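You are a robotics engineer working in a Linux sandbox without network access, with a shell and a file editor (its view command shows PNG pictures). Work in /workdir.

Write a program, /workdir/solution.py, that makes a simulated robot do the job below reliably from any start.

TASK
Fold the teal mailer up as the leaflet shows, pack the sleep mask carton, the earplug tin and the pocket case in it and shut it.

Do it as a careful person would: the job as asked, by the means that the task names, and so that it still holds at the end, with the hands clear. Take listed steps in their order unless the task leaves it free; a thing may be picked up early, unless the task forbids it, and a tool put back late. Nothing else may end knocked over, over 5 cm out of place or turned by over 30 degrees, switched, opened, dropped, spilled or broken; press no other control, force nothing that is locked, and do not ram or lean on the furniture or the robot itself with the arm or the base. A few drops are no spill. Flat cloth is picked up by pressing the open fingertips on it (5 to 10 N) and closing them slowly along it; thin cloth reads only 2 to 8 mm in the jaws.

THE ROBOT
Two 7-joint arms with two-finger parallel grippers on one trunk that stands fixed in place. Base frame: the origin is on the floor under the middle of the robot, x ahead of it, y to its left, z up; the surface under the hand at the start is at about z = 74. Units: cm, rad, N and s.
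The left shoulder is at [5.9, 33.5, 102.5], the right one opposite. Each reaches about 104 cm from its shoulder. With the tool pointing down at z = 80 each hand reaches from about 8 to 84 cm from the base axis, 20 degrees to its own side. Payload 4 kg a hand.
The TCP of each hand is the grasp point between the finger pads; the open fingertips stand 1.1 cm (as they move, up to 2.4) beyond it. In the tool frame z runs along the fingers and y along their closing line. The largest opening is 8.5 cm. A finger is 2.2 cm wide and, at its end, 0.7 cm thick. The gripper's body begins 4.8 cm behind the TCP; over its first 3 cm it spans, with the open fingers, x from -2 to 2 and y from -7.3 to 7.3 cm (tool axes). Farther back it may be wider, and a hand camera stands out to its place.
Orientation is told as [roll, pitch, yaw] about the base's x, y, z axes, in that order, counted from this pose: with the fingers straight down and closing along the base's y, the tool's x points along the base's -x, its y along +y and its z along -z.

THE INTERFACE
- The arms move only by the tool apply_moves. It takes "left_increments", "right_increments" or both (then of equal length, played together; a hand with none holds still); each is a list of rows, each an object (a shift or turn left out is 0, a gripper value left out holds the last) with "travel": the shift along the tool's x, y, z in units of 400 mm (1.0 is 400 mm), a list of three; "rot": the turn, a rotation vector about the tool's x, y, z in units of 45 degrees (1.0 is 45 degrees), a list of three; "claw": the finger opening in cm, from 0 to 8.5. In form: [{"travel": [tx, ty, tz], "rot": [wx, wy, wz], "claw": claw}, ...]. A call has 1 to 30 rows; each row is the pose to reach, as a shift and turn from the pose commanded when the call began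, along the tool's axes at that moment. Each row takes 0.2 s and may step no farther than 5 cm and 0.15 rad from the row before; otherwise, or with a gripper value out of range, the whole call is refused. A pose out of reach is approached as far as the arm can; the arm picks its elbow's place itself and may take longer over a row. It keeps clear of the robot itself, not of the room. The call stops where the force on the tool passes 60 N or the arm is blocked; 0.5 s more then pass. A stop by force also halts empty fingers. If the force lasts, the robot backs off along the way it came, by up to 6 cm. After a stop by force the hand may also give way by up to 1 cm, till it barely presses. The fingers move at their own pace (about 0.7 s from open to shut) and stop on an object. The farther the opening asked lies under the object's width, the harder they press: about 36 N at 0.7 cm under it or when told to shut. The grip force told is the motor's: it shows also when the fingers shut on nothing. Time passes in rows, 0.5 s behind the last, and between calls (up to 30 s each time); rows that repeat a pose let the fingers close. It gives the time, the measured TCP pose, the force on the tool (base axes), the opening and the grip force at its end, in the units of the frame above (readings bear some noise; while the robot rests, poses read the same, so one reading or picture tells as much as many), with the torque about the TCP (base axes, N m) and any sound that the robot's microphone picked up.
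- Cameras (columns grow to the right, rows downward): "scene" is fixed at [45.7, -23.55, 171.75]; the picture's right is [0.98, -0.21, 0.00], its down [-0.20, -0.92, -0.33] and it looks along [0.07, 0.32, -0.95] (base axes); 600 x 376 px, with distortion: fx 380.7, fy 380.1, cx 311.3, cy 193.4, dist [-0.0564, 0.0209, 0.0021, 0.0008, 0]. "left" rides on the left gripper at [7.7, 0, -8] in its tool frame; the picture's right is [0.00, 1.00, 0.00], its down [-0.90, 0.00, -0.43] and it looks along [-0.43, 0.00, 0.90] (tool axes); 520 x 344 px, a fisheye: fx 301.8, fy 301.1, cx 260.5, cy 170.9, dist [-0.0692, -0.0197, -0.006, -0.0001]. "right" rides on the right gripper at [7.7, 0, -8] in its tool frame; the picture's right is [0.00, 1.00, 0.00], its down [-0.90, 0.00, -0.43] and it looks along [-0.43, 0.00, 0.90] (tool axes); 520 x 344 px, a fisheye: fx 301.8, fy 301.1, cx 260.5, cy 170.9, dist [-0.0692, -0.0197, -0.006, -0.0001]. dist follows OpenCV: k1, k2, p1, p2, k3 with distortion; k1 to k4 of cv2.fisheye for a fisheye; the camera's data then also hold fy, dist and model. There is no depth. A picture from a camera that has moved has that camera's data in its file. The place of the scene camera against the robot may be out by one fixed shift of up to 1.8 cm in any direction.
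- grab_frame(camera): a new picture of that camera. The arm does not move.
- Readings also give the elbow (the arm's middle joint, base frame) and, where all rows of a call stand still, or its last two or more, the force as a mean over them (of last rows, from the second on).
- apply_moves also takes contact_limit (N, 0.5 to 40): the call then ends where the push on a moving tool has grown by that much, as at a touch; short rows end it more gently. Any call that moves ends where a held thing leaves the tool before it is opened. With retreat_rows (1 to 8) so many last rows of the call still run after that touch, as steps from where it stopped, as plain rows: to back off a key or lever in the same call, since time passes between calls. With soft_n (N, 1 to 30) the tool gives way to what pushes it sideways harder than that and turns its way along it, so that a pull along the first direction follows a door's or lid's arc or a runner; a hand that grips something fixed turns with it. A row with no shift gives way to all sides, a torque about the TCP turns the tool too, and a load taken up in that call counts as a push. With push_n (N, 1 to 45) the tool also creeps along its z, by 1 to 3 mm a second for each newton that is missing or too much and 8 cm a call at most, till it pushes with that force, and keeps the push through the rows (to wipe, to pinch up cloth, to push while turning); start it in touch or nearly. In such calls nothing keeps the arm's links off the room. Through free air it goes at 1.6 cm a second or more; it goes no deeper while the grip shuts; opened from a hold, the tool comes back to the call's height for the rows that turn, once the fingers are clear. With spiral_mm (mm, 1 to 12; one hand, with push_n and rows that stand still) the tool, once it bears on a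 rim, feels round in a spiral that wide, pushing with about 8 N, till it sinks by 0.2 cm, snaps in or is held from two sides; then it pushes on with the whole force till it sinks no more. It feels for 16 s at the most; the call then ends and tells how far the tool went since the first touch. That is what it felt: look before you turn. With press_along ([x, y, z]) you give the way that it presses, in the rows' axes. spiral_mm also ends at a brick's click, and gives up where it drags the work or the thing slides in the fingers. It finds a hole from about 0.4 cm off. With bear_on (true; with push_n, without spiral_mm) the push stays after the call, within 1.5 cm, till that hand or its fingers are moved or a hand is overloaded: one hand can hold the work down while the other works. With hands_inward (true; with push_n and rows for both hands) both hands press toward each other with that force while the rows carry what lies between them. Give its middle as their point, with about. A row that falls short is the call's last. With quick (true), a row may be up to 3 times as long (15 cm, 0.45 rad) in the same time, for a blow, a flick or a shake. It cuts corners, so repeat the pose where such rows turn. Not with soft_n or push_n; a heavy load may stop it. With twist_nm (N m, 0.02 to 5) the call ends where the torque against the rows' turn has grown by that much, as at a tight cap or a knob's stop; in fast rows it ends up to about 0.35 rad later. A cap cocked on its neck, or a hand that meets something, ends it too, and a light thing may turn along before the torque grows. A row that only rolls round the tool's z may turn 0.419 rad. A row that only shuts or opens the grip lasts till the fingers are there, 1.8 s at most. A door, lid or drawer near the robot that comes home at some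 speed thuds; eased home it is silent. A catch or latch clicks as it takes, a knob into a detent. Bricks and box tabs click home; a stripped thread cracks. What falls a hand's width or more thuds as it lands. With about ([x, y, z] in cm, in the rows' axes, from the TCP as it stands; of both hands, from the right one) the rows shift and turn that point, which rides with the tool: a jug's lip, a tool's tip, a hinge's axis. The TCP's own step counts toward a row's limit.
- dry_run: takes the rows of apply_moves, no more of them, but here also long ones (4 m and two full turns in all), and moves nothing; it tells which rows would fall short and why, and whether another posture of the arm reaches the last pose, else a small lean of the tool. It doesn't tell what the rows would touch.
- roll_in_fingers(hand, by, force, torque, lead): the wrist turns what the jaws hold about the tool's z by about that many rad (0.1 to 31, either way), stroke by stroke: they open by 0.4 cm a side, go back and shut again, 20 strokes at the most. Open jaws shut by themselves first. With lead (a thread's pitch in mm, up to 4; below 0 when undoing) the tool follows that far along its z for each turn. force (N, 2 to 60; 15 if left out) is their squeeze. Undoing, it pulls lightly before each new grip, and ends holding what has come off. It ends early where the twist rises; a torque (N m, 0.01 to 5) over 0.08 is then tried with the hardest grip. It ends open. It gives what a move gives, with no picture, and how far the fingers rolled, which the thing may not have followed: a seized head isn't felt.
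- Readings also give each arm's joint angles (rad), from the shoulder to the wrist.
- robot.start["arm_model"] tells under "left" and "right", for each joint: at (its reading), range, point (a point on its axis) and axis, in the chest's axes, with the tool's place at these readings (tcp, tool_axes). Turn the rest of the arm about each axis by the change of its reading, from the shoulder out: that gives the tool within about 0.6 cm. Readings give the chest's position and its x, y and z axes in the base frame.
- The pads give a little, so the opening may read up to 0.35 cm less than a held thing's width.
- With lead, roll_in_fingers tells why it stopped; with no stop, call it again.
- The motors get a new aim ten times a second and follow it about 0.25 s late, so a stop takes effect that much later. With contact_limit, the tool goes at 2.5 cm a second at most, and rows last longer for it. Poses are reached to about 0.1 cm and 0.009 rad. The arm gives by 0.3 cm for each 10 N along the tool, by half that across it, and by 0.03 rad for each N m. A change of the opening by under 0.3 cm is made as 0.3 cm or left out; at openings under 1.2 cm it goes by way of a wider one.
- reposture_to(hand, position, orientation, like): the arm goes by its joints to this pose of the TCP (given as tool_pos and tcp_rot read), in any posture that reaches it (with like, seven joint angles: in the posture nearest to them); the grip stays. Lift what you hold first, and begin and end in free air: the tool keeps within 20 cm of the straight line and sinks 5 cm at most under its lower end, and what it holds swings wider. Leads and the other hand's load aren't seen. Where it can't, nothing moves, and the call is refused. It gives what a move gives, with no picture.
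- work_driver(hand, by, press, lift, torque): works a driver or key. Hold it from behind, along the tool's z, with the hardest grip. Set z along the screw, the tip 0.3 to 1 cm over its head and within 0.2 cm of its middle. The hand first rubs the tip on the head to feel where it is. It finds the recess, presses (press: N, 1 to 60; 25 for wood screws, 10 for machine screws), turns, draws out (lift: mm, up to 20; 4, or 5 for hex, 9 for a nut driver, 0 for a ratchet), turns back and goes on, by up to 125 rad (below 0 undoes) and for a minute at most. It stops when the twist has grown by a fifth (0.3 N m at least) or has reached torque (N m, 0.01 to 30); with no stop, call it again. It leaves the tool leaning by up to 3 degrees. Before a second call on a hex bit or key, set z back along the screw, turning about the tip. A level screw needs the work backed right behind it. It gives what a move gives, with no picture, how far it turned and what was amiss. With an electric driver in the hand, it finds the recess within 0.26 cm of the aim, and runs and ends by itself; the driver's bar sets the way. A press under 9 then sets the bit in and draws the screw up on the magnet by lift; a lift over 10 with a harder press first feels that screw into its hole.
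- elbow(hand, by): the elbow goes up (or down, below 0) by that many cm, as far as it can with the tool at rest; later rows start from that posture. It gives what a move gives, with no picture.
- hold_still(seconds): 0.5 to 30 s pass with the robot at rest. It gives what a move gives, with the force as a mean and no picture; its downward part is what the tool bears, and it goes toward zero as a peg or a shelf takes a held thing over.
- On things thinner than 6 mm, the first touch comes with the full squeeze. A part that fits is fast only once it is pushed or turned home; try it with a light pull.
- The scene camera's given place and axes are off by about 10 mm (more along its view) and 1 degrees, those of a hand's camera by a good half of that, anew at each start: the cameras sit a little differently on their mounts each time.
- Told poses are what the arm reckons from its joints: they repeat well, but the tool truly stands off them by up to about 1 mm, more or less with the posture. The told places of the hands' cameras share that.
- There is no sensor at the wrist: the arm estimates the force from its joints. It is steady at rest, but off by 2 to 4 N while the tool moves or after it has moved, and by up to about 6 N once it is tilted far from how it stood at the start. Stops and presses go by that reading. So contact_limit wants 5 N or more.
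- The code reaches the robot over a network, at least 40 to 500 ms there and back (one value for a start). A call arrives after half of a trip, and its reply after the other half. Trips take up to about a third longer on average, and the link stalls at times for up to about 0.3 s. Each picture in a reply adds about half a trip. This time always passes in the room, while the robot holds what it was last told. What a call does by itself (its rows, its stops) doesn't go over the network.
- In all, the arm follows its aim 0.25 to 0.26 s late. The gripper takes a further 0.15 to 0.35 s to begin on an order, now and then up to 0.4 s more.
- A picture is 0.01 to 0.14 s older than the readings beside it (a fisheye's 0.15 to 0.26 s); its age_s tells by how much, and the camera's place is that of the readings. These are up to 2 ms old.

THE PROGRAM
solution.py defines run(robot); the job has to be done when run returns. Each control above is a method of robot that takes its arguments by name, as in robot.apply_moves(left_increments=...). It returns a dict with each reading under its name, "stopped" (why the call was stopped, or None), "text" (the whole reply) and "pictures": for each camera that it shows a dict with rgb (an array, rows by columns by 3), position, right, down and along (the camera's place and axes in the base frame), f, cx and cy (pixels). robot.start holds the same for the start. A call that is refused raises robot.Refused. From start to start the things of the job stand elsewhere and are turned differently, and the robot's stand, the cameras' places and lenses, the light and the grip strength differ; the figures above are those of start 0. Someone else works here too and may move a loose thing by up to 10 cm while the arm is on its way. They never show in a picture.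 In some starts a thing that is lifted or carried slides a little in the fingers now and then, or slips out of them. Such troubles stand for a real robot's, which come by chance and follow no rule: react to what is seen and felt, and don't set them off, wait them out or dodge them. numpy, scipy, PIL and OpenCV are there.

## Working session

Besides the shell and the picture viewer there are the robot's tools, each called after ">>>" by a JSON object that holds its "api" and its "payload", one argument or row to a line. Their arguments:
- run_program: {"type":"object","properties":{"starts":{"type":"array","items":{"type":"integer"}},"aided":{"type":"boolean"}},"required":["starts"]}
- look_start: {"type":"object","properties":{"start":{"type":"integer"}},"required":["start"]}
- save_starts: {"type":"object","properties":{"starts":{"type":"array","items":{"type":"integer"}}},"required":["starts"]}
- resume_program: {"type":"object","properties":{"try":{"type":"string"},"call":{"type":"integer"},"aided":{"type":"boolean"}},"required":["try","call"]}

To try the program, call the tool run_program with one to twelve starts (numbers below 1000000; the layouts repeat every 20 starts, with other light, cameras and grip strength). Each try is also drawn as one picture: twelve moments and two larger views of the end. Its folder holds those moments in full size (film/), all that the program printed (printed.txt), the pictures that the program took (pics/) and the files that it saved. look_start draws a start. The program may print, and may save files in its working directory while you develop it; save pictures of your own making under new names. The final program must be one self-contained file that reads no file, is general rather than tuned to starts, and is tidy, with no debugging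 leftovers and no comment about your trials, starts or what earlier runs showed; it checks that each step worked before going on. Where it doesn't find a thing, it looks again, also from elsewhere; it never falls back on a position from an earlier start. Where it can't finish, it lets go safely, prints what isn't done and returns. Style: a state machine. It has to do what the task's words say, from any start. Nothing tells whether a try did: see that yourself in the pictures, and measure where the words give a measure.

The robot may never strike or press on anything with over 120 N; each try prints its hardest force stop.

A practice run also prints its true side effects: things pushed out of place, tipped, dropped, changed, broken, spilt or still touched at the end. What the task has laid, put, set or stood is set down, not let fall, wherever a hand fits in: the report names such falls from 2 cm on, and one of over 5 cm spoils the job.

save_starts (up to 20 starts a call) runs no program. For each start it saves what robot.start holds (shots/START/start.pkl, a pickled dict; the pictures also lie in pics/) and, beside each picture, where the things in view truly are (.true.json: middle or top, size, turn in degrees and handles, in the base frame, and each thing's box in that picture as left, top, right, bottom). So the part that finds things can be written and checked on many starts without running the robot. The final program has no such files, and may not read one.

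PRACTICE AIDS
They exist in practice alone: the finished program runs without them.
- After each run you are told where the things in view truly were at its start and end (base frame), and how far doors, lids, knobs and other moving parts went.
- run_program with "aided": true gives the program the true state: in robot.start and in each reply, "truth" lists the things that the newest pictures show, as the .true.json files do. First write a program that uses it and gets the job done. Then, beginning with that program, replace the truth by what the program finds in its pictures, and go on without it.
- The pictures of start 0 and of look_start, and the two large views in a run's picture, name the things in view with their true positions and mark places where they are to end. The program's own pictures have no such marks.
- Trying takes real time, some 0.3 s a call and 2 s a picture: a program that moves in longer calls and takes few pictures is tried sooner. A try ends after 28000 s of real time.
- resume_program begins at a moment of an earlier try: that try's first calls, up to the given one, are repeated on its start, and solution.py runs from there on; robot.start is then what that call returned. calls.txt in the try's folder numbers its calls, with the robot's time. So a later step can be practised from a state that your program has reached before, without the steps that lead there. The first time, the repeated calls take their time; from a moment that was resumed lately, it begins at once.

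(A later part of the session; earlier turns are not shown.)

>>> {"api": "resume_program", "payload": {
  "try": "083_start12",
  "call": 386,
  "aided": true
}}

```text
start 12: the program ran to its end; ended at 1116 s after 49 calls; force stops 0; side effects: none; picture: runs/087_start12/film.png
truly, at the start (base frame, cm): teal mailer middle [39.8, 23.8, 74.1], turned -118.0 degrees; sleep mask carton middle [63.2, -11.2, 75.3], turned -94.0 degrees; teal mailer inside top [40.1, 23.7, 74.3], turned -118.0 degrees; earplug tin middle [55.7, -10.4, 75.3], turned -106.0 degrees; pocket case middle [48.7, -10.0, 75.3], turned -90.0 degrees; order tray middle [56.2, -10.5, 74.5], turned -96.0 degrees; teal mailer left back ear middle [52.6, 29.5, 74.1], turned to 0.0 degrees (shut 90.0, open 0.0); teal mailer left wall top middle [47.0, 37.5, 74.1], turned to 0.0 degrees (shut 90.0, open 0.0); teal mailer left outer wall middle [45.4, 34.5, 74.1], turned to -0.0 degrees (shut 90.0, open 0.0); teal mailer left inner wall middle [48.6, 40.6, 74.1], turned to 0.0 degrees (shut 90.0, open 0.0); teal mailer left lid wing middle [59.9, 24.6, 74.1], turned to 0.0 degrees (shut 90.0, open 0.0); teal mailer back wall middle [47.6, 19.7, 74.1], turned to -0.0 degrees (shut 90.0, open 0.0); teal mailer left front ear middle [37.2, 37.6, 74.1], turned to -0.0 degrees (shut 90.0, open 0.0); teal mailer lid middle [55.2, 15.7, 74.1], turned to -0.0 degrees (shut 90.0, open 0.0); teal mailer front wall middle [32.0, 27.9, 74.1], turned to 0.0 degrees (shut 90.0, open 0.0); teal mailer right lid wing middle [50.6, 6.8, 74.1], turned to 0.0 degrees (shut 90.0, open 0.0)
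truly, at the end (base frame, cm): teal mailer middle [44.6, 10.1, 74.1], turned -90.0 degrees; teal mailer left wall top middle [44.5, 18.6, 80.4], turned to 93.0 degrees (shut 90.0, open 0.0); teal mailer left outer wall middle [44.5, 19.0, 77.3], turned to 89.6 degrees (shut 90.0, open 0.0); teal mailer left inner wall middle [44.5, 18.3, 77.3], turned to 86.3 degrees (shut 90.0, open 0.0); teal mailer left lid wing middle [44.7, 17.5, 78.0], turned to 98.2 degrees (shut 90.0, open 0.0); order tray middle [56.2, -10.5, 74.5], turned -96.0 degrees
truly, parts that move: teal mailer left back ear turns from 90 (shut) to 0 (open) degrees: 0 at the start, 0 to 0 on the way, 0 at the end; teal mailer left wall top turns from 90 (shut) to 0 (open) degrees: 0 at the start, 0 to 93 on the way, 93 at the end; teal mailer left outer wall turns from 90 (shut) to 0 (open) degrees: -0 at the start, -0 to 90.4 on the way, 89.6 at the end; teal mailer left inner wall turns from 90 (shut) to 0 (open) degrees: 0 at the start, 0 to 86.5 on the way, 86.3 at the end; teal mailer left lid wing turns from 90 (shut) to 0 (open) degrees: 0 at the start, 0 to 107.9 on the way, 98.2 at the end; teal mailer back wall turns from 90 (shut) to 0 (open) degrees: -0 at the start, -0 to 90.5 on the way, 90.5 at the end; teal mailer left front ear turns from 90 (shut) to 0 (open) degrees: -0 at the start, -0 to -0 on the way, -0 at the end; teal mailer lid turns from 90 (shut) to 0 (open) degrees: -0 at the start, -0 to 91.1 on the way, 91.1 at the end
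The mailer is folded, packed and shut.
```

```bash
cd /workdir; dev/lg 1 0 | cut -c1-220
```

```text
runs/087_start12
resume /workdir/runs/085_start12/ckpt0386.pkl 0.0
386 == shut_lid () try0 t=1014
  400 creased |l[3.3 8.  7.5] F[ 1.  2. 23.] o0.00 [44.5, 10.2, 74.1] 0 t 0 lw102 LI39 BA90 TU46 
  405 cage |l[3.3 8.  7.5] F[ 1.  2. 24.] o0.00 |r[-3.8  3.7 10.6] F[0. 1. 2.] o6.34 [44.5, 10.2, 74.1] 0 t 0 TU64 LI56 
  408 cage |l[3.3 8.  7.5] F[ 2.  2. 23.] o0.00 |r[-3.5  3.7 10.3] F[-1. -2. -0.] o5.79 [44.5, 10.2, 74.1] 0 t 0 TU76 
  411 cage |l[3.3 8.  7.5] F[ 2.  2. 23.] o0.00 |r[-2.7  3.7 11.2] F[-2. -0.  0.] o5.12 [44.6, 10.1, 74.1] 0 t 0 TU87 LI51 
  414 cage |l[3.3 8.  7.5] F[ 2.  2. 23.] o0.00 |r[-2.1  3.6 11.5] F[-2. -3. -0.] o4.32 [44.6, 10.1, 74.1] 0 t 0 TU99 lw100 LI49 
  417 cage |l[3.3 8.  7.5] F[ 2.  2. 24.] o0.00 |r[-1.8  3.6 11.5] F[-1. -3.  0.] o3.81 [44.6, 10.1, 74.1] 0 t 0 TU110 BA89 
  420 cage |l[3.3 8.  7.5] F[ 2.  2. 23.] o0.00 |r[-2.6  3.6  9.8] F[-0. -3.  2.] o3.84 [44.6, 10.1, 74.1] 0 t 0 LI60 
  423 cage |l[3.3 8.  7.5] F[ 2.  1. 23.] o0.00 |r[-3.2  3.6  8.7] F[-1. -1.  2.] o3.78 [44.6, 10.1, 74.1] 0 t 0 TU102 lw99 LI69 
  426 onlid |l[3.3 8.  7.5] F[ 2.  1. 23.] o0.00 |r[-4.6  3.7  9.4] F[ 1. -0. -0.] o6.05 [44.6, 10.1, 74.1] 0 t 0  
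  429 shut |l[3.3 8.  7.5] F[ 2.  1. 23.] o0.00 |r[-5.1  3.8  6.4] F[ 1. -0.  1.] o6.05 [44.6, 10.1, 74.1] 0 t 0 TU88 LI91 BA90 
  434 look [44.4  9.8  0.5] err [-0.2 -0.3  0.5] sup 0.78 LI 88/91
435 end 1115.7
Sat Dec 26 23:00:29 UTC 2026
```

```bash
cd /workdir && wc -l src/*.py && ls && ls dev && cat dev/mk && cat dev/sum
```

```text
   82 src/a_head.py
  186 src/b_arms.py
  293 src/c_vision.py
  125 src/d_things.py
  149 src/e_moves.py
  586 src/f_job.py
    2 src/z_run.py
 1423 total
dev
pics
runs
shots
solution.py
src
start0
tmp
ed.py
exp.py
feas.py
geo.py
harness.py
kin.py
lg
lib0.py
lib1.py
looks.py
mk
mock.py
mock_things.py
mont.py
rect.py
sum
survey.py
t1.py
t2.py
t3.py
t4.py
t_side.py
tray.py
vt.py
x_base.py
#!/bin/bash
# usage: mk 'PEEK=[..]; ...'
cd /workdir; cat src/[a-f]_*.py > solution.py
echo "TRUTH=True; HALT=True; STOP=None; PEEK=[]; CAMS=('scene','left','right'); $1" >> solution.py
cat dev/harness.py >> solution.py; [ -n "$2" ] && cat $2 >> solution.py
python3 -c "import ast;ast.parse(open('solution.py').read())"
#!/usr/bin/env python3
import sys,glob,re
for d in sorted(glob.glob(f'/workdir/runs/{sys.argv[1]}*')):
    L=open(d+'/log.txt').read().split('\n'); print(d.split('/')[-1],[l for l in L if ' end ' in l or 'Error' in l][-1:])
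    for l in L:
        bad='TROUBLE' in l or 'far as' in l or 'limit at' in l or 'blocked' in l or 'thud' in l or 'Traceback' in l
        if ' look [' in l:
            e=re.search(r'err \[(.*?)\]',l).group(1).split(); e=[abs(float(x)) for x in e]
            bad=e[0]>0.45 or e[1]>0.45 or e[2]>1.6 or float(re.search(r'sup ([\d.]+)',l).group(1))<0.6
            bad|=any(abs(int(a)-int(b))>7 for a,b in re.findall(r' (-?\d+)/(-?\d+)',l))
        if bad: print('   ',l.strip()[:230])
```

```bash
cd /workdir && cat src/a_head.py src/b_arms.py
```

```text
"""Fold the teal mailer, pack three things in it and shut it.

Lengths are in cm and angles in degrees. A side is +1 (left) or -1 (right) and also names that hand.
The mailer's frame has its origin on the table under the middle of the floor panel, u toward the lid,
v to the left and z up.
"""
import re
from collections import namedtuple
from contextlib import suppress

import cv2
import numpy as np
from scipy.optimize import minimize
from scipy.spatial.transform import Rotation

LEFT, RIGHT = 1, -1
HAND = {LEFT: "left", RIGHT: "right"}
TABLE = 74.0
UP = np.array([0.0, 0.0, 1.0])
FINGERS_DOWN = np.diag([-1.0, 1.0, -1.0])
SHUT_TIP = (0.0, 0.0, 2.4)

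Pose = namedtuple("Pose", "p R claw")


class Trouble(Exception):
    """A step did not work; the state machine looks again and repeats it."""


# ---------------------------------------------------------------- geometry

def vec(*values):
    return np.array(values, float)


def unit(v):
    return np.asarray(v, float) / np.linalg.norm(v)


def cos_sin(angle):
    return np.cos(np.radians(angle)), np.sin(np.radians(angle))


def wrap(angle, period=360.0):
    return (angle + period / 2) % period - period / 2


def turn(axis, angle):
    """Rotation matrix about an axis, which is a vector or one of 'x', 'y', 'z'."""
    if isinstance(axis, str):
        axis = np.eye(3)["xyz".index(axis)]
    return cv2.Rodrigues(np.radians(angle) * np.asarray(axis, float))[0]


def tool(twist, ahead=0.0, left=0.0):
    """Fingers down, twisted about the vertical, the wrist leaning ahead and to the left."""
    return cv2.Rodrigues(np.radians(vec(-left, ahead, 0)))[0] @ turn("z", twist) @ FINGERS_DOWN


def tip_length(opening):
    """How far the fingertips stand beyond the TCP at an opening."""
    return np.sqrt(5.75 ** 2 - (opening / 2 - 0.57) ** 2) - 3.32


class Frame:
    """An upright frame on the table."""

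    def __init__(self, x=0.0, y=0.0, yaw=0.0):
        self.origin, self.yaw, self.axes = vec(x, y, TABLE), yaw, turn("z", yaw)

    def world(self, points):
        return self.origin + np.asarray(points, float) @ self.axes.T

    def local(self, points):
        return (np.asarray(points, float) - self.origin) @ self.axes

    def pose(self, point, R, claw=None, at=SHUT_TIP):
        """The pose that brings the tool's point `at` to a point of this frame."""
        R = self.axes @ R
        return Pose(self.world(point) - R @ np.asarray(at, float), R, claw)


# ---------------------------------------------------------------- arms

def lean_and_twist(side, R):
    """An orientation as lean (a rotation vector) and twist, counted so that the wrist can follow."""
    back = -R[:, 2]
    axis = np.cross(UP, back)
    size = np.linalg.norm(axis)
    lean = axis / size * np.arctan2(size, back[2]) if size > 1e-9 else np.zeros(3)
    flat = cv2.Rodrigues(-lean)[0] @ R @ FINGERS_DOWN
    twist = side * np.degrees(np.arctan2(flat[1, 0], flat[0, 0]))
    return np.r_[lean, np.radians(side * ((twist + 62) % 360 - 62))]


def shoulder(side):
    return vec(5.9, 33.5 * side, 102.5)


def arm_span(side, pose):
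    """From the shoulder to the wrist; the arm bends and stretches between about 25 and 72 cm."""
    return pose.p - 31 * pose.R[:, 2] - shoulder(side)


def within_reach(side, place, make):
    """make(ahead, left) with the least lean toward or away from the shoulder that leaves the arm some slack."""
    toward = unit((shoulder(side) - place)[:2])
    poses = [make(*(lean * toward)) for lean in sorted(range(-24, 50, 3), key=abs)]
    return min(poses, key=lambda pose: max(20.0, abs(np.linalg.norm(arm_span(side, pose)) - 48)))


def roomy_lean(make):
    """A sideways lean for the left hand's pose make(lean) at which that arm is not cramped."""
    return max((20, 10, 30, 0, 35, -10, -20), key=lambda lean: min(27.0, np.linalg.norm(arm_span(LEFT, make(lean)))))


class Arms:
    """Moves both hands through lists of poses."""

    HOME = {LEFT: Pose(vec(41, 50, 102), tool(90), None), RIGHT: Pose(vec(43, -38, 102), tool(-90), None)}
    POSTURE = {LEFT: [-0.35, 0.25, 0.1, 1.7, 0.0, 1.2, 2.0], RIGHT: [-0.55, 0.3, -0.3, 1.7, 0.1, 1.2, 1.9]}

    def __init__(self, robot):
        self.robot, self.reply, self.clicks = robot, robot.start, 0
        self.base = {side: self.measured(side) for side in HAND}
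        self.goal = dict(self.base)

    def measured(self, side):
        R = Rotation.from_euler("xyz", self.reply[HAND[side] + "_tcp_rot"]).as_matrix() @ FINGERS_DOWN
        return Pose(np.array(self.reply[HAND[side] + "_tool_pos"], float), R, None)

    def point(self, side, at=SHUT_TIP):
        pose = self.measured(side)
        return pose.p + pose.R @ np.asarray(at, float)

    def is_at(self, side, pose):
        now = self.measured(side)
        return np.linalg.norm(now.p - pose.p) < 1.3 and Rotation.from_matrix(now.R.T @ pose.R).magnitude() < 0.12

    def opening(self, side):
        return self.reply[HAND[side] + "_opening"]

    def force(self, side):
        return np.array(self.reply[HAND[side] + "_force"], float)

    def listen(self, reply):
        self.clicks += sum(line.count("click") for line in reply["text"].splitlines() if "heard" in line)
        return reply

    def note(self, reply):
        self.reply = self.listen(reply)

    def path(self, side, keys, step, pace):
        p, R = self.base[side][:2]
        rows = []
        for key in keys:
            a, b = lean_and_twist(side, R), lean_and_twist(side, key.R)
            count = max(1, int(np.ceil(max(np.linalg.norm(key.p - p) / step, np.linalg.norm(b - a) / pace) - 1e-6)))
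            for part in np.arange(1, count + 1) / count:
                mid = a + (b - a) * part
                Q = cv2.Rodrigues(mid[:3])[0] @ turn("z", np.degrees(mid[3])) @ FINGERS_DOWN
                rows.append(Pose(p + (key.p - p) * part, Q, key.claw))
            p, R = key[:2]
        return rows

    def increments(self, side, rows):
        p, R = self.base[side][:2]
        return [dict(travel=(R.T @ (row.p - p) / 40).tolist(),
                     rot=(Rotation.from_matrix(R.T @ row.R).as_rotvec() / (np.pi / 4)).tolist(),
                     **({} if row.claw is None else {"claw": float(np.clip(row.claw, 0, 8.5))})) for row in rows]

    def play(self, keys, step=4.0, pace=0.12, carrying=False, **options):
        """Take each hand in `keys` through its poses. Returns why it stopped early, or None.

        A grip that is loosened on purpose also ends a call; unless something is carried, the rest is played then.
        """
        paths = {side: self.path(side, poses, step, pace) for side, poses in keys.items()}
        self.goal.update({side: Pose(*path[-1][:2], None) for side, path in paths.items()})
        done, length = 0, max(map(len, paths.values()))
        while done < length:
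            for side in HAND:
                if side not in paths and self.base[side].p is not self.goal[side].p:
                    paths[side] = [self.goal[side]]
            count = min(30, length - done)
            rows = {side: [path[min(i, len(path) - 1)] for i in range(done, done + count)]
                    for side, path in paths.items()}
            self.note(self.robot.apply_moves(
                **{HAND[side] + "_increments": self.increments(side, rows[side]) for side in rows}, **options))
            why = self.reply["stopped"]
            if not why and "as far as the arm can" in self.reply["text"] and not all(
                    self.is_at(side, rows[side][-1]) for side in rows):
                why = "out of reach"
            if not why:
                self.base.update({side: rows[side][-1] for side in rows})
                done += count
                continue
            self.base = {side: self.measured(side) for side in HAND}
            if "left the tool" in why and not carrying:
                row = re.search(r"in row (\d+)", self.reply["text"])
                done += int(row.group(1)) - 1 if row else 0
                for side in paths:
                    rest = paths[side][min(done, len(paths[side]) - 1):]
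                    paths[side] = self.path(side, rest, step, pace)
                done, length = 0, max(map(len, paths.values()))
                continue
            self.goal.update({side: self.base[side] for side in keys})
            if "contact_limit" in options or carrying and "left the tool" in why:
                return why
            raise Trouble(why)
        return None

    def move(self, side, *keys, **options):
        return self.play({side: keys}, **options)

    def wait(self, seconds):
        self.note(self.robot.hold_still(seconds=seconds))

    def shift(self, side, by, claw=None):
        """The hand's present goal, shifted."""
        return Pose(self.goal[side].p + by, self.goal[side].R, claw)

    def grip(self, side, claw):
        self.move(side, self.shift(side, 0, claw))
        return self.opening(side)

    def way_home(self, side):
        """Straight up to a safe height, then over to the hand's resting place."""
        above = self.shift(side, UP * max(0.0, TABLE + 27 - self.goal[side].p[2]))
        span = arm_span(side, above)
        return [above._replace(p=above.p - unit(span) * max(0.0, np.linalg.norm(span) - 69)), self.HOME[side]]

    def rest(self, *sides):
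        self.play({side: self.way_home(side) for side in sides})

    def swing_elbow(self, side, like):
        """Without moving the hand, take the posture that is nearest to these joint angles."""
        p, R = self.goal[side][:2]
        angles = Rotation.from_matrix(R @ FINGERS_DOWN).as_euler("xyz")
        for _ in range(4):
            with suppress(self.robot.Refused):
                self.note(self.robot.reposture_to(hand=HAND[side], position=p.tolist(), orientation=angles.tolist(),
                                                  like=like))
                self.base[side] = self.goal[side] = self.measured(side)
                return
        raise Trouble("the arm finds no way into its posture")

    def start_afresh(self, *sides):
        """Bring these arms to their resting places in a known posture."""
        self.rest(*sides)
        for side in sides:
            self.swing_elbow(side, self.POSTURE[side])

    def pinches(self, side):
        return 0.12 < self.opening(side) < 0.75

    def let_go(self):
        """Open the hands and draw them back, whatever stops them on the way; one that pinches the card goes last."""
        self.goal = dict(self.base)
        for side in sorted(HAND, key=self.pinches):
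            for length in (0.7, 11.0):
                with suppress(Trouble, self.robot.Refused):
                    claw = max(3.0, self.opening(side) + 1) if length < 1 and self.opening(side) > 0.12 else None
                    self.move(side, self.shift(side, -length * self.goal[side].R[:, 2], claw), step=2.5)
        for side in HAND:
            with suppress(Trouble, self.robot.Refused):
                self.move(side, *self.way_home(side), step=2.5)
```

```bash
cd /workdir && cat src/c_vision.py src/d_things.py
```

```text
# ---------------------------------------------------------------- pictures

class Picture:
    """A hand camera's picture, with the camera's place corrected by its mounting error."""

    def __init__(self, side, data, error):
        self.side, self.rgb = side, np.asarray(data["rgb"], np.float32)
        self.told = np.array(data["position"], float), np.array([data[k] for k in ("right", "down", "along")]).T
        self.focal, self.centre = vec(data["f"], data.get("fy", data["f"])), vec(data["cx"], data["cy"])
        self.dist = np.array(data["dist"], float)[:4]
        self.mount(error)
        red, green, blue = cv2.GaussianBlur(self.rgb, (0, 0), 0.8).transpose(2, 0, 1)
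        self.light, self.greener = (red + green + blue) / 3, green - red
        self.white = np.percentile(self.light, 90)
        hue = (np.minimum(green, 1.25 * blue) - red) / (green + red + 0.06 * self.white)
        redder = cv2.morphologyEx((red - green) / (red + green + 0.2 * self.white), cv2.MORPH_TOPHAT, np.ones((9, 9)))
        self.cut = cv2.GaussianBlur(np.clip((redder - 0.04) / 0.12, 0, 1), (0, 0), 1.5)
        self.teal = np.clip((hue - 0.1) / 0.14, 0, 1) * np.clip((1.5 * green - blue) / (0.2 * green + 1), 0, 1)

    def mount(self, error):
        position, axes = self.told
        self.position, self.axes = position + axes @ error[:3], axes @ cv2.Rodrigues(np.radians(error[3:]))[0]

    def project(self, points):
        c = (np.asarray(points, float) - self.position) @ self.axes
        radius = np.hypot(c[..., 0], c[..., 1]) + 1e-9
        angle = np.minimum(np.arctan2(radius, c[..., 2]), 1.3)
        bent = angle * np.polyval(np.r_[self.dist[::-1], 1], angle ** 2)
        return c[..., :2] * (bent / radius)[..., None] * self.focal + self.centre

    def sees(self, pixels, margin=3):
        height, width = self.light.shape
        inside = np.all((pixels > margin) & (pixels < vec(width - 1, height - 1) - margin), axis=-1)
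        return inside & (np.linalg.norm((pixels - self.centre) / self.focal, axis=-1) < 0.88)

    @staticmethod
    def sample(image, pixels):
        pixels = np.ascontiguousarray(pixels, np.float32)
        return cv2.remap(image, pixels[..., 0], pixels[..., 1], cv2.INTER_LINEAR, borderMode=cv2.BORDER_REPLICATE)

    def from_above(self, image, grid):
        """An image laid on a grid of points in the room, and where the picture covers that grid."""
        pixels = self.project(grid)
        return self.sample(image, pixels), self.sees(pixels)


def level_grid(xs, ys, z):
    x, y = np.meshgrid(xs, ys, indexing="ij")
    return np.stack([x, y, np.full(x.shape, z)], axis=-1)


# ---------------------------------------------------------------- the mailer's shape

CARD = 0.27
HALF_U, HALF_V = 5.65, 8.83          # the floor panel, from its middle to its creases
WALL, EAR_V, LID, LID_V = 6.3, 8.5, 10.95, 7.7
RIM = WALL + CARD / 2                # height of the lid's crease

Panel = namedtuple("Panel", "parent hinge outward outline")


def cut_pattern():
    """The flat blank: each panel with its parent, a point of its crease, its direction and its convex outline."""
    def across(*half):
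        return list(half) + [(u, -v) for u, v in reversed(half)]

    panels = {
        "floor": Panel(None, (0, 0), (1, 0), across((-HALF_U, HALF_V), (HALF_U, HALF_V))),
        "front": Panel("floor", (-HALF_U, 0), (-1, 0), across((-HALF_U, EAR_V), (-11.9, EAR_V))),
        "back": Panel("floor", (HALF_U, 0), (1, 0), across((HALF_U, EAR_V), (11.95, EAR_V))),
        "lid": Panel("back", (11.95, 0), (1, 0), across((11.95, LID_V), (22.9, LID_V))),
        "tuck": Panel("lid", (22.9, 0), (1, 0), across((22.9, 7.2), (26.5, 7.2), (27.9, 6.6), (28.5, 5.2))),
    }
    for side in HAND:
        def add(name, parent, hinge, outline):
            panels[name, side] = Panel(parent, (0, hinge * side), (0, side), [(u, v * side) for u, v in outline])

        for name, end in (("front", -1), ("back", 1)):
            add(name + " ear", name, EAR_V,
                [(u * end, v) for u, v in ((5.9, EAR_V), (5.9, 13.65), (10.1, 13.65), (11.6, 11.0), (11.6, EAR_V))])
        add("outer", "floor", HALF_V, [(-5.65, HALF_V), (-5.65, 15.13), (5.65, 15.13), (5.65, HALF_V)])
        add("strip", ("outer", side), 15.13, [(-5.2, 15.13), (-5.2, 15.83), (5.2, 15.83), (5.2, 15.13)])
        add("inner", ("strip", side), 15.83, [(-5.2, 15.83), (-5.1, 22.0), (5.1, 22.0), (5.2, 15.83)])
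        add("wing", "lid", LID_V, [(12.3, LID_V), (13.1, 9.9), (14.8, 11.85), (16.8, 12.95), (20.3, 12.95), (22.1, LID_V)])
    return {name: Panel(p.parent, vec(*p.hinge, 0), vec(*p.outward, 0), np.c_[p.outline, np.zeros(len(p.outline))])
            for name, p in panels.items()}


PANELS = cut_pattern()
POSE_KEYS = ("x", "y", "yaw")


def outline_samples(name, spacing):
    """Points along a panel's outline, the outward direction at each, and whether the card is cut there."""
    corners = PANELS[name].outline
    creases = [p for key, p in PANELS.items() if p.parent == name or (key == name and p.parent)]
    points, normals = [], []
    for a, b in zip(corners, np.roll(corners, -1, axis=0)):
        count = max(1, int(round(np.linalg.norm(b - a) / spacing)))
        normal = unit(np.cross(b - a, UP))
        points += [a + (b - a) * (i + 0.5) / count for i in range(count)]
        normals += [normal * np.sign(normal @ (a - corners.mean(axis=0)))] * count
    points = np.array(points)
    cut = np.all([abs((points - p.hinge) @ p.outward) > 0.01 for p in creases], axis=0)
    return points, np.array(normals), cut


SAMPLES = {name: outline_samples(name, 0.7) for name in PANELS}
CUTS = {name: points[cut] for name, (points, _, cut) in SAMPLES.items()}
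CONTOURS = {name: np.array([a + (b - a) * t for a, b in zip(p.outline, np.roll(p.outline, -1, axis=0))
                            for t in np.arange(0, 1, 1 / np.ceil(np.linalg.norm(b - a) / 5))])
            for name, p in PANELS.items()}


def place_panels(state):
    """For a state (x, y, yaw and the angle of each crease), each panel's rotation and shift from the flat blank."""
    placed = {"floor": (turn("z", state["yaw"]), vec(state["x"], state["y"], TABLE + CARD / 2))}
    for name, panel in PANELS.items():
        if panel.parent:
            R, t = placed[panel.parent]
            if state[name]:
                fold = turn((panel.outward[1], -panel.outward[0], 0), state[name])
                R, t = R @ fold, t + R @ (panel.hinge - fold @ panel.hinge)
            placed[name] = R, t
    return placed


def silhouette(picture, placed, scale=0.5):
    mask = np.zeros([int(n * scale) for n in picture.light.shape], np.uint8)
    contours = [CONTOURS[name] @ R.T + t for name, (R, t) in placed.items()]
    pixels = np.round(((picture.project(np.vstack(contours)) + 0.5) * scale - 0.5) * 8).astype(np.int32)
    for polygon in np.split(pixels, np.cumsum([len(c) for c in contours])[:-1]):
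        cv2.fillPoly(mask, [polygon], 1, shift=3)
    return mask


def hidden(points, eye, placed):
    """Which points some panel hides from the eye."""
    covered = np.zeros(len(points), bool)
    for name, (R, t) in placed.items():
        p, e = (points - t) @ R, (eye - t) @ R
        crosses = (p[:, 2] * e[2] < 0) & (abs(p[:, 2]) > 0.05)
        hits = p[crosses] + (e - p[crosses]) * (p[crosses, 2] / (p[crosses, 2] - e[2]))[:, None]
        corners = PANELS[name].outline
        edges, to_hits = np.roll(corners, -1, axis=0) - corners, hits[:, None] - corners
        turns = edges[:, 0] * to_hits[..., 1] - edges[:, 1] * to_hits[..., 0]
        covered[crosses] |= np.all(turns > 0, axis=1) | np.all(turns < 0, axis=1)
    return covered


# ---------------------------------------------------------------- fitting the shape to pictures

def evidence(picture):
    """Per pixel, at half size: positive on teal, negative on bright ground, nearly neutral on the dark fingers."""
    bright = np.clip((picture.light / picture.white - 0.25) / 0.2, 0.12, 1)
    return cv2.resize(picture.teal - (1 - picture.teal) * bright, None, fx=0.5, fy=0.5, interpolation=cv2.INTER_AREA)


def fit_outline(pictures, state, spans):
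    """Search each key of `spans` within that distance of its value.

    The silhouette has to cover just the teal, and the card's cut edges have to lie on thin brown lines.
    """
    maps, start, state = [evidence(p) for p in pictures], state, dict(state)

    def score(trial):
        placed = place_panels(trial)
        cuts = np.vstack([CUTS[name] @ R.T + t for name, (R, t) in placed.items()])
        cuts = cuts[cuts[:, 2] > TABLE + 2.5]
        total = -10 * sum(((trial[k] - start[k]) / spans[k]) ** 2 for k in spans)
        for picture, image in zip(pictures, maps):
            total += cv2.sumElems(image * silhouette(picture, placed))[0]
            if len(cuts):
                total += 10 * np.multiply(*picture.from_above(picture.cut, cuts[None])).sum()
        return total

    best = score(state)
    for width in (1.0, 1.0, 0.4, 0.15):
        for key, span in spans.items():
            for value in state[key] + np.linspace(-1, 1, 2 * max(4, int(span * width / 5))) * span * width:
                trial = {**state, key: value}
                possible = key in POSE_KEYS or -70 < value < (94 if key == "lid" else 112)
                if possible and abs(value - start[key]) <= 1.2 * span and (gain := score(trial)) > best:
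                    state, best = trial, gain
    return state, best


def match_edges(picture, placed, reach):
    """Where the teal ends near each visible edge: (panel, points on it, pixels, normals, weights) for each panel."""
    mask = silhouette(picture, placed, 1.0)
    steps = np.arange(-reach - 2, reach + 2.5, 0.5)
    matches = []
    for name, (R, t) in placed.items():
        points, normals, cut = SAMPLES[name]
        face = points + UP * CARD / 2 * np.sign(((picture.position - t) @ R)[2])
        world, outward = face @ R.T + t, normals @ R.T
        pixels = picture.project(world)
        along = picture.project(world + 0.1 * np.cross(R[:, 2], outward)) - pixels
        across = along[:, ::-1] * vec(1, -1) / (np.linalg.norm(along, axis=1, keepdims=True) + 1e-9)
        inward = np.sum((picture.project(world - outward) - pixels) * across, axis=1)
        across *= -np.sign(inward)[:, None]
        cut_face = np.sum((picture.project((2 * points - face) @ R.T + t) - pixels) * across, axis=1)
        free = picture.sample(mask, (pixels + 3 * across)[None])[0] == 0
        use = picture.sees(pixels) & (abs(inward) > 1.5) & (free | (cut & (cut_face > 1.5)))
        use &= ~hidden(world, picture.position, placed)
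        if not use.any():
            continue
        lines = pixels[use, None] + across[use, None] * steps[:, None]
        teal, greener = picture.sample(picture.teal, lines), picture.sample(picture.greener, lines)
        drop = (teal[:, :-8] + teal[:, 1:-7] + teal[:, 2:-6] - teal[:, 6:-2] - teal[:, 7:-1] - teal[:, 8:]) / 3
        liked = drop * (1 - 0.4 * (steps[4:-4] / reach) ** 2)
        near = abs(steps[4:-4] - steps[4:-4][liked.argmax(axis=1), None]) <= 2
        weight = np.maximum(greener[:, 3:-5] - greener[:, 5:-3], 0) ** 3 * near + 1e-9 * near
        offset = np.sum(weight * steps[4:-4], axis=1) / weight.sum(axis=1)
        found = np.max(drop * near, axis=1) > 0.4
        matches.append((name, face[use], pixels[use] + across[use] * offset[:, None], across[use], found))
    return matches


def fit_edges(pictures, state, spans, errors=None, reaches=(10, 7, 5, 3, 3)):
    """Refine the keys of `spans` on the card's edges; with `errors`, also the cameras' mounting errors.

    Returns the state and the share of the expected edge points that were found in place.
    """
    keys = list(spans)
    cameras = list(errors or ())
    values = np.r_[[state[k] for k in keys], [e for side in cameras for e in errors[side]]]
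    start, sigma = values.copy(), np.r_[[min(5, spans[k]) for k in keys], ([0.5] * 3 + [0.6] * 3) * len(cameras)]

    def apply(v):
        for picture in pictures if cameras else ():
            picture.mount(v[len(keys):].reshape(-1, 6)[cameras.index(picture.side)])
        return place_panels({**state, **dict(zip(keys, v))})

    def misses(v):
        placed = apply(v)
        return np.concatenate([np.zeros(0)] + [
            np.sum((picture.project(face @ placed[name][0].T + placed[name][1]) - pixels) * across, axis=1)
            for picture, (name, face, pixels, across, _) in matches])

    for reach in reaches:
        placed = apply(values)
        matches = [(picture, match) for picture in pictures for match in match_edges(picture, placed, reach)]
        found = np.concatenate([np.zeros(0, bool)] + [match[4] for _, match in matches])
        miss = misses(values)
        jacobian = np.array([(misses(values + 0.02 * d) - miss) / 0.02 for d in np.eye(len(values))]).T
        change = np.zeros(len(values))
        for _ in range(6):
            weight = 0.25 * found / (1 + ((miss + jacobian @ change) / (0.3 * reach)) ** 2) ** 2
            change = -np.linalg.solve((jacobian.T * weight) @ jacobian + np.diag(sigma ** -2.0),
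                                      (jacobian.T * weight) @ miss + (values - start) / sigma ** 2)
        values = values + change
    support = np.sum(found & (abs(misses(values)) < 2)) / max(len(found), 30)
    for i, side in enumerate(cameras):
        errors[side] = values[len(keys):].reshape(-1, 6)[i]
    return {**state, **dict(zip(keys, values))}, support


def fit_mailer(pictures, expected, before, spans):
    """Fit near the expected state. If that fits badly, the mailer may have been moved, or still be as it was before."""
    spans = {"x": 2.0, "y": 2.0, "yaw": 6.0, **spans}
    near = fit_outline(pictures, expected, spans)
    state, support = fit_edges(pictures, near[0], spans)
    if support > 0.62:
        return state, support
    fits = [near]
    for guess in (expected, before):
        for dx, dy in ((0, 0), (8, 0), (-8, 0), (0, 8), (0, -8)):
            moved = {**guess, "x": expected["x"] + dx, "y": expected["y"] + dy, "yaw": expected["yaw"]}
            fits.append(fit_outline(pictures, fit_outline(pictures, moved, {"x": 7, "y": 7, "yaw": 25})[0], spans))
    return fit_edges(pictures, max(fits, key=lambda fit: fit[1])[0], spans)


def flat_blank(x=0.0, y=0.0, yaw=0.0):
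    return {"x": x, "y": y, "yaw": yaw, **{name: 0.0 for name in PANELS if name != "floor"}}


def find_mailer(pictures):
    """Search the whole table for the flat blank. Returns its rough state."""
    grid = level_grid(np.arange(10, 90, 0.5), np.arange(-45, 80, 0.5), TABLE + CARD)
    teal = np.max([np.multiply(*p.from_above(p.teal, grid)) for p in pictures], axis=0) > 0.5
    count, labels, stats, _ = cv2.connectedComponentsWithStats(teal.astype(np.uint8))
    if count < 2 or stats[1:, cv2.CC_STAT_AREA].max() < 400:
        raise Trouble("the mailer is not in sight")
    middle = grid[labels == 1 + stats[1:, cv2.CC_STAT_AREA].argmax()].mean(axis=0)
    trials = []
    for yaw in range(-180, 180, 30):
        offset = turn("z", yaw) @ np.vstack([points for points, _, _ in SAMPLES.values()]).mean(axis=0)
        trial = flat_blank(*(middle - offset)[:2], yaw)
        trials.append(fit_outline(pictures, trial, {"yaw": 18, "x": 5, "y": 5}))
    return fit_outline(pictures, max(trials, key=lambda trial: trial[1])[0], {"yaw": 8, "x": 3, "y": 3})[0]


# ---------------------------------------------------------------- the table and the three things

def find_table_edge(pictures):
    """The x at which the dark floor gives way to the bright table top, or None."""
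    xs = np.arange(6, 50, 0.25)
    grid = level_grid(xs, np.arange(-25, 50, 1.0), TABLE)
    votes = np.zeros(len(xs) - 4)
    for picture in pictures:
        light, seen = picture.from_above(picture.light, grid)
        plain = seen & (picture.from_above(picture.teal, grid)[0] < 0.3)
        step = (light[4:] > 1.4 * light[:-4]) & (light[4:] > 0.45 * picture.white)
        votes += np.sum(step & plain[4:] & plain[:-4], axis=1)
    votes = np.convolve(votes, [1, 2, 3, 2, 1], "same") / 9
    return xs[votes.argmax() + 2] if votes.max() > 40 else None


Thing = namedtuple("Thing", "length width grip symmetry upper lower")
Place = namedtuple("Place", "x y yaw top")

THICK, TRAY_FLOOR = 1.8, 0.4
THINGS = {                           # the outline that shows, and how far under the top its far and near edges lie
    "carton": Thing(9.5, 4.8, grip=4.8, symmetry=180, upper=0.1, lower=1.9),
    "tin": Thing(4.8, 4.8, grip=5.3, symmetry=15, upper=0.1, lower=0.1),
    "case": Thing(3.35, 3.35, grip=3.5, symmetry=90, upper=0.6, lower=1.7),
}


def likeness(picture, name):
    """Per pixel, from 0 to 1, how much the colour is that of the navy carton, the orange tin or the purple case."""
    ground = (picture.light > 0.6 * picture.white) & (picture.teal < 0.1)
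    rgb = cv2.GaussianBlur(picture.rgb, (0, 0), 1.0) / np.median(picture.rgb[ground], axis=0) + 0.02
    red, green, blue = rgb.transpose(2, 0, 1)

    def above(value, low, high):
        return np.clip((value - low) / (high - low), 0, 1)

    def near(image, size):
        return cv2.dilate(cv2.blur(image, (5, 5)), np.ones((size, size)))

    orange = above(red / blue, 1.5, 2.8) * above(red, 0.5, 0.7)
    if name == "tin":
        return orange
    navy = above(blue / np.maximum(red, green), 1.2, 1.45)
    darker = (1 - green / cv2.morphologyEx(green, cv2.MORPH_CLOSE, np.ones((101, 101)))) * (1 - picture.teal)
    if name == "carton":
        return np.maximum(navy, near(navy, 17) * above(darker, 0.35, 0.65))
    purple = above(np.minimum(red, blue) / green, 1.01, 1.07) * above(darker, 0.05, 0.15)
    shiny = 0.7 * above(darker, 0.2, 0.45) * above(green, 0.12, 0.2) * (1 - near(orange, 21))
    return np.max([purple, shiny, near(purple, 17) * above(darker, 0.35, 0.65)], axis=0) * (1 - near(navy, 9))


def rim(name):
    """Points round a thing's outline and the outward direction at each."""
    length, width = THINGS[name][:2]
    if name == "tin":
        normals = np.array([[*cos_sin(angle), 0] for angle in range(0, 360, 10)])
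        return normals * length / 2, normals
    normals = np.repeat([(1, 0, 0), (-1, 0, 0), (0, 1, 0), (0, -1, 0)], 9, axis=0)
    along = np.tile(np.linspace(-0.8, 0.8, 9), 4)[:, None] * normals[:, [1, 0, 2]]
    return (normals + along) * vec(length / 2, width / 2, 0), normals


def find_thing(pictures, name, near, within, top=TRAY_FLOOR + THICK, least=0.42):
    """A thing's place in a square round `near`, or None. Several pictures also tell how high it lies."""
    thing, maps, (points, normals), cell = THINGS[name], [likeness(p, name) for p in pictures], rim(name), 0.25
    grid = level_grid(*[np.arange(c - within - 6, c + within + 6, cell) for c in near[:2]], TABLE + top - thing.upper)
    views = [p.from_above(m, grid) for p, m in zip(pictures, maps)]
    plan = (sum(m * seen for m, seen in views) / np.maximum(sum(seen for _, seen in views), 1)).astype(np.float32)
    trials = []
    for yaw in range(0, thing.symmetry, 10):
        kernel = np.zeros((61, 61), np.float32)
        for offset in (-0.9, -0.5, 0.7, 1.1):
            cells = np.round((points + offset * normals) @ turn("z", yaw).T / cell).astype(int) + 30
            np.add.at(kernel, (cells[:, 0], cells[:, 1]), -np.sign(offset))
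        match = cv2.filter2D(plan, -1, kernel)[24:-24, 24:-24]
        trials.append((match.max(), *grid[24:-24, 24:-24].reshape(-1, 3)[match.argmax(), :2], yaw, top))

    def contrast(place, band):
        R = turn("z", place[2])
        outline, outward = vec(*place[:2], TABLE + place[3]) + points @ R.T, normals @ R.T
        steps = []
        for picture, image in zip(pictures, maps):
            faces_us = np.sum((picture.position - outline) * outward, axis=1, keepdims=True) > 0
            offsets = band * vec(-1, -0.6, -0.2, 0.2, 0.6, 1)[:, None, None] * outward
            values, seen = picture.from_above(image, outline - UP * np.where(faces_us, thing.lower, thing.upper) + offsets)
            steps.append((values[:3].mean(axis=0) - values[3:].mean(axis=0))[seen.all(axis=0)])
        steps = np.concatenate(steps)
        return steps.sum() / max(len(steps), 0.7 * len(points)) - (0.02 if len(pictures) > 1 else 1) * (place[3] - top) ** 2

    place = vec(*max(trials)[1:])
    for band in (1.4, 0.5):
        simplex = place + band * np.vstack([np.zeros(4), np.diag([0.8, 0.8, 10, 0.4])])
        place = minimize(lambda p: -contrast(p, band), place, method="Nelder-Mead",
                         options=dict(initial_simplex=simplex, xatol=0.02, fatol=0.001)).x
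    CONTRAST.append(contrast(place, 0.5))
    return Place(*place) if contrast(place, 0.5) > least else None


CONTRAST = []


def tray_outline(places):
    """The tray lies across the carton, with the tin in its middle and the other two at its ends."""
    carton, tin, case = (vec(*places[name][:2]) for name in THINGS)
    axis = vec(*cos_sin(places["carton"].yaw + 90))
    axis *= np.sign(axis @ (tin + case - 2 * carton))
    middle = np.median([carton + 7.4 * axis, tin, case - 7.1 * axis], axis=0)
    return Frame(*middle, places["carton"].yaw).world(
        [(7.3 * a, 12.3 * b, 0) for k in np.linspace(-1, 1, 25) for a, b in ((k, 1), (k, -1), (1, k), (-1, k))])[:, :2]


def grasp_frame(name, places):
    """Where to take a thing: a frame on it, u pointing away from the hand's camera, with room for both fingers."""
    thing, place = THINGS[name], places[name]
    others = [Frame(*p[:3]).world(rim(other)[0] * 1.05) for other, p in places.items() if other != name]
    fingers = [(u, side * (thing.grip / 2 + out), 0) for u in (-1.1, 0, 1.1) for out in (0.5, 1.4) for side in HAND]

    def merit(frame):
        room = [np.linalg.norm(frame.world(fingers)[:, None] - outline, axis=2).min() for outline in others]
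        return min([1.2] + room) - 0.002 * abs(frame.yaw + 30)

    yaws = 12 - (12 - place.yaw) % thing.symmetry - np.arange(0, 180, thing.symmetry)
    return max((Frame(place.x, place.y, yaw) for yaw in yaws), key=merit)
```

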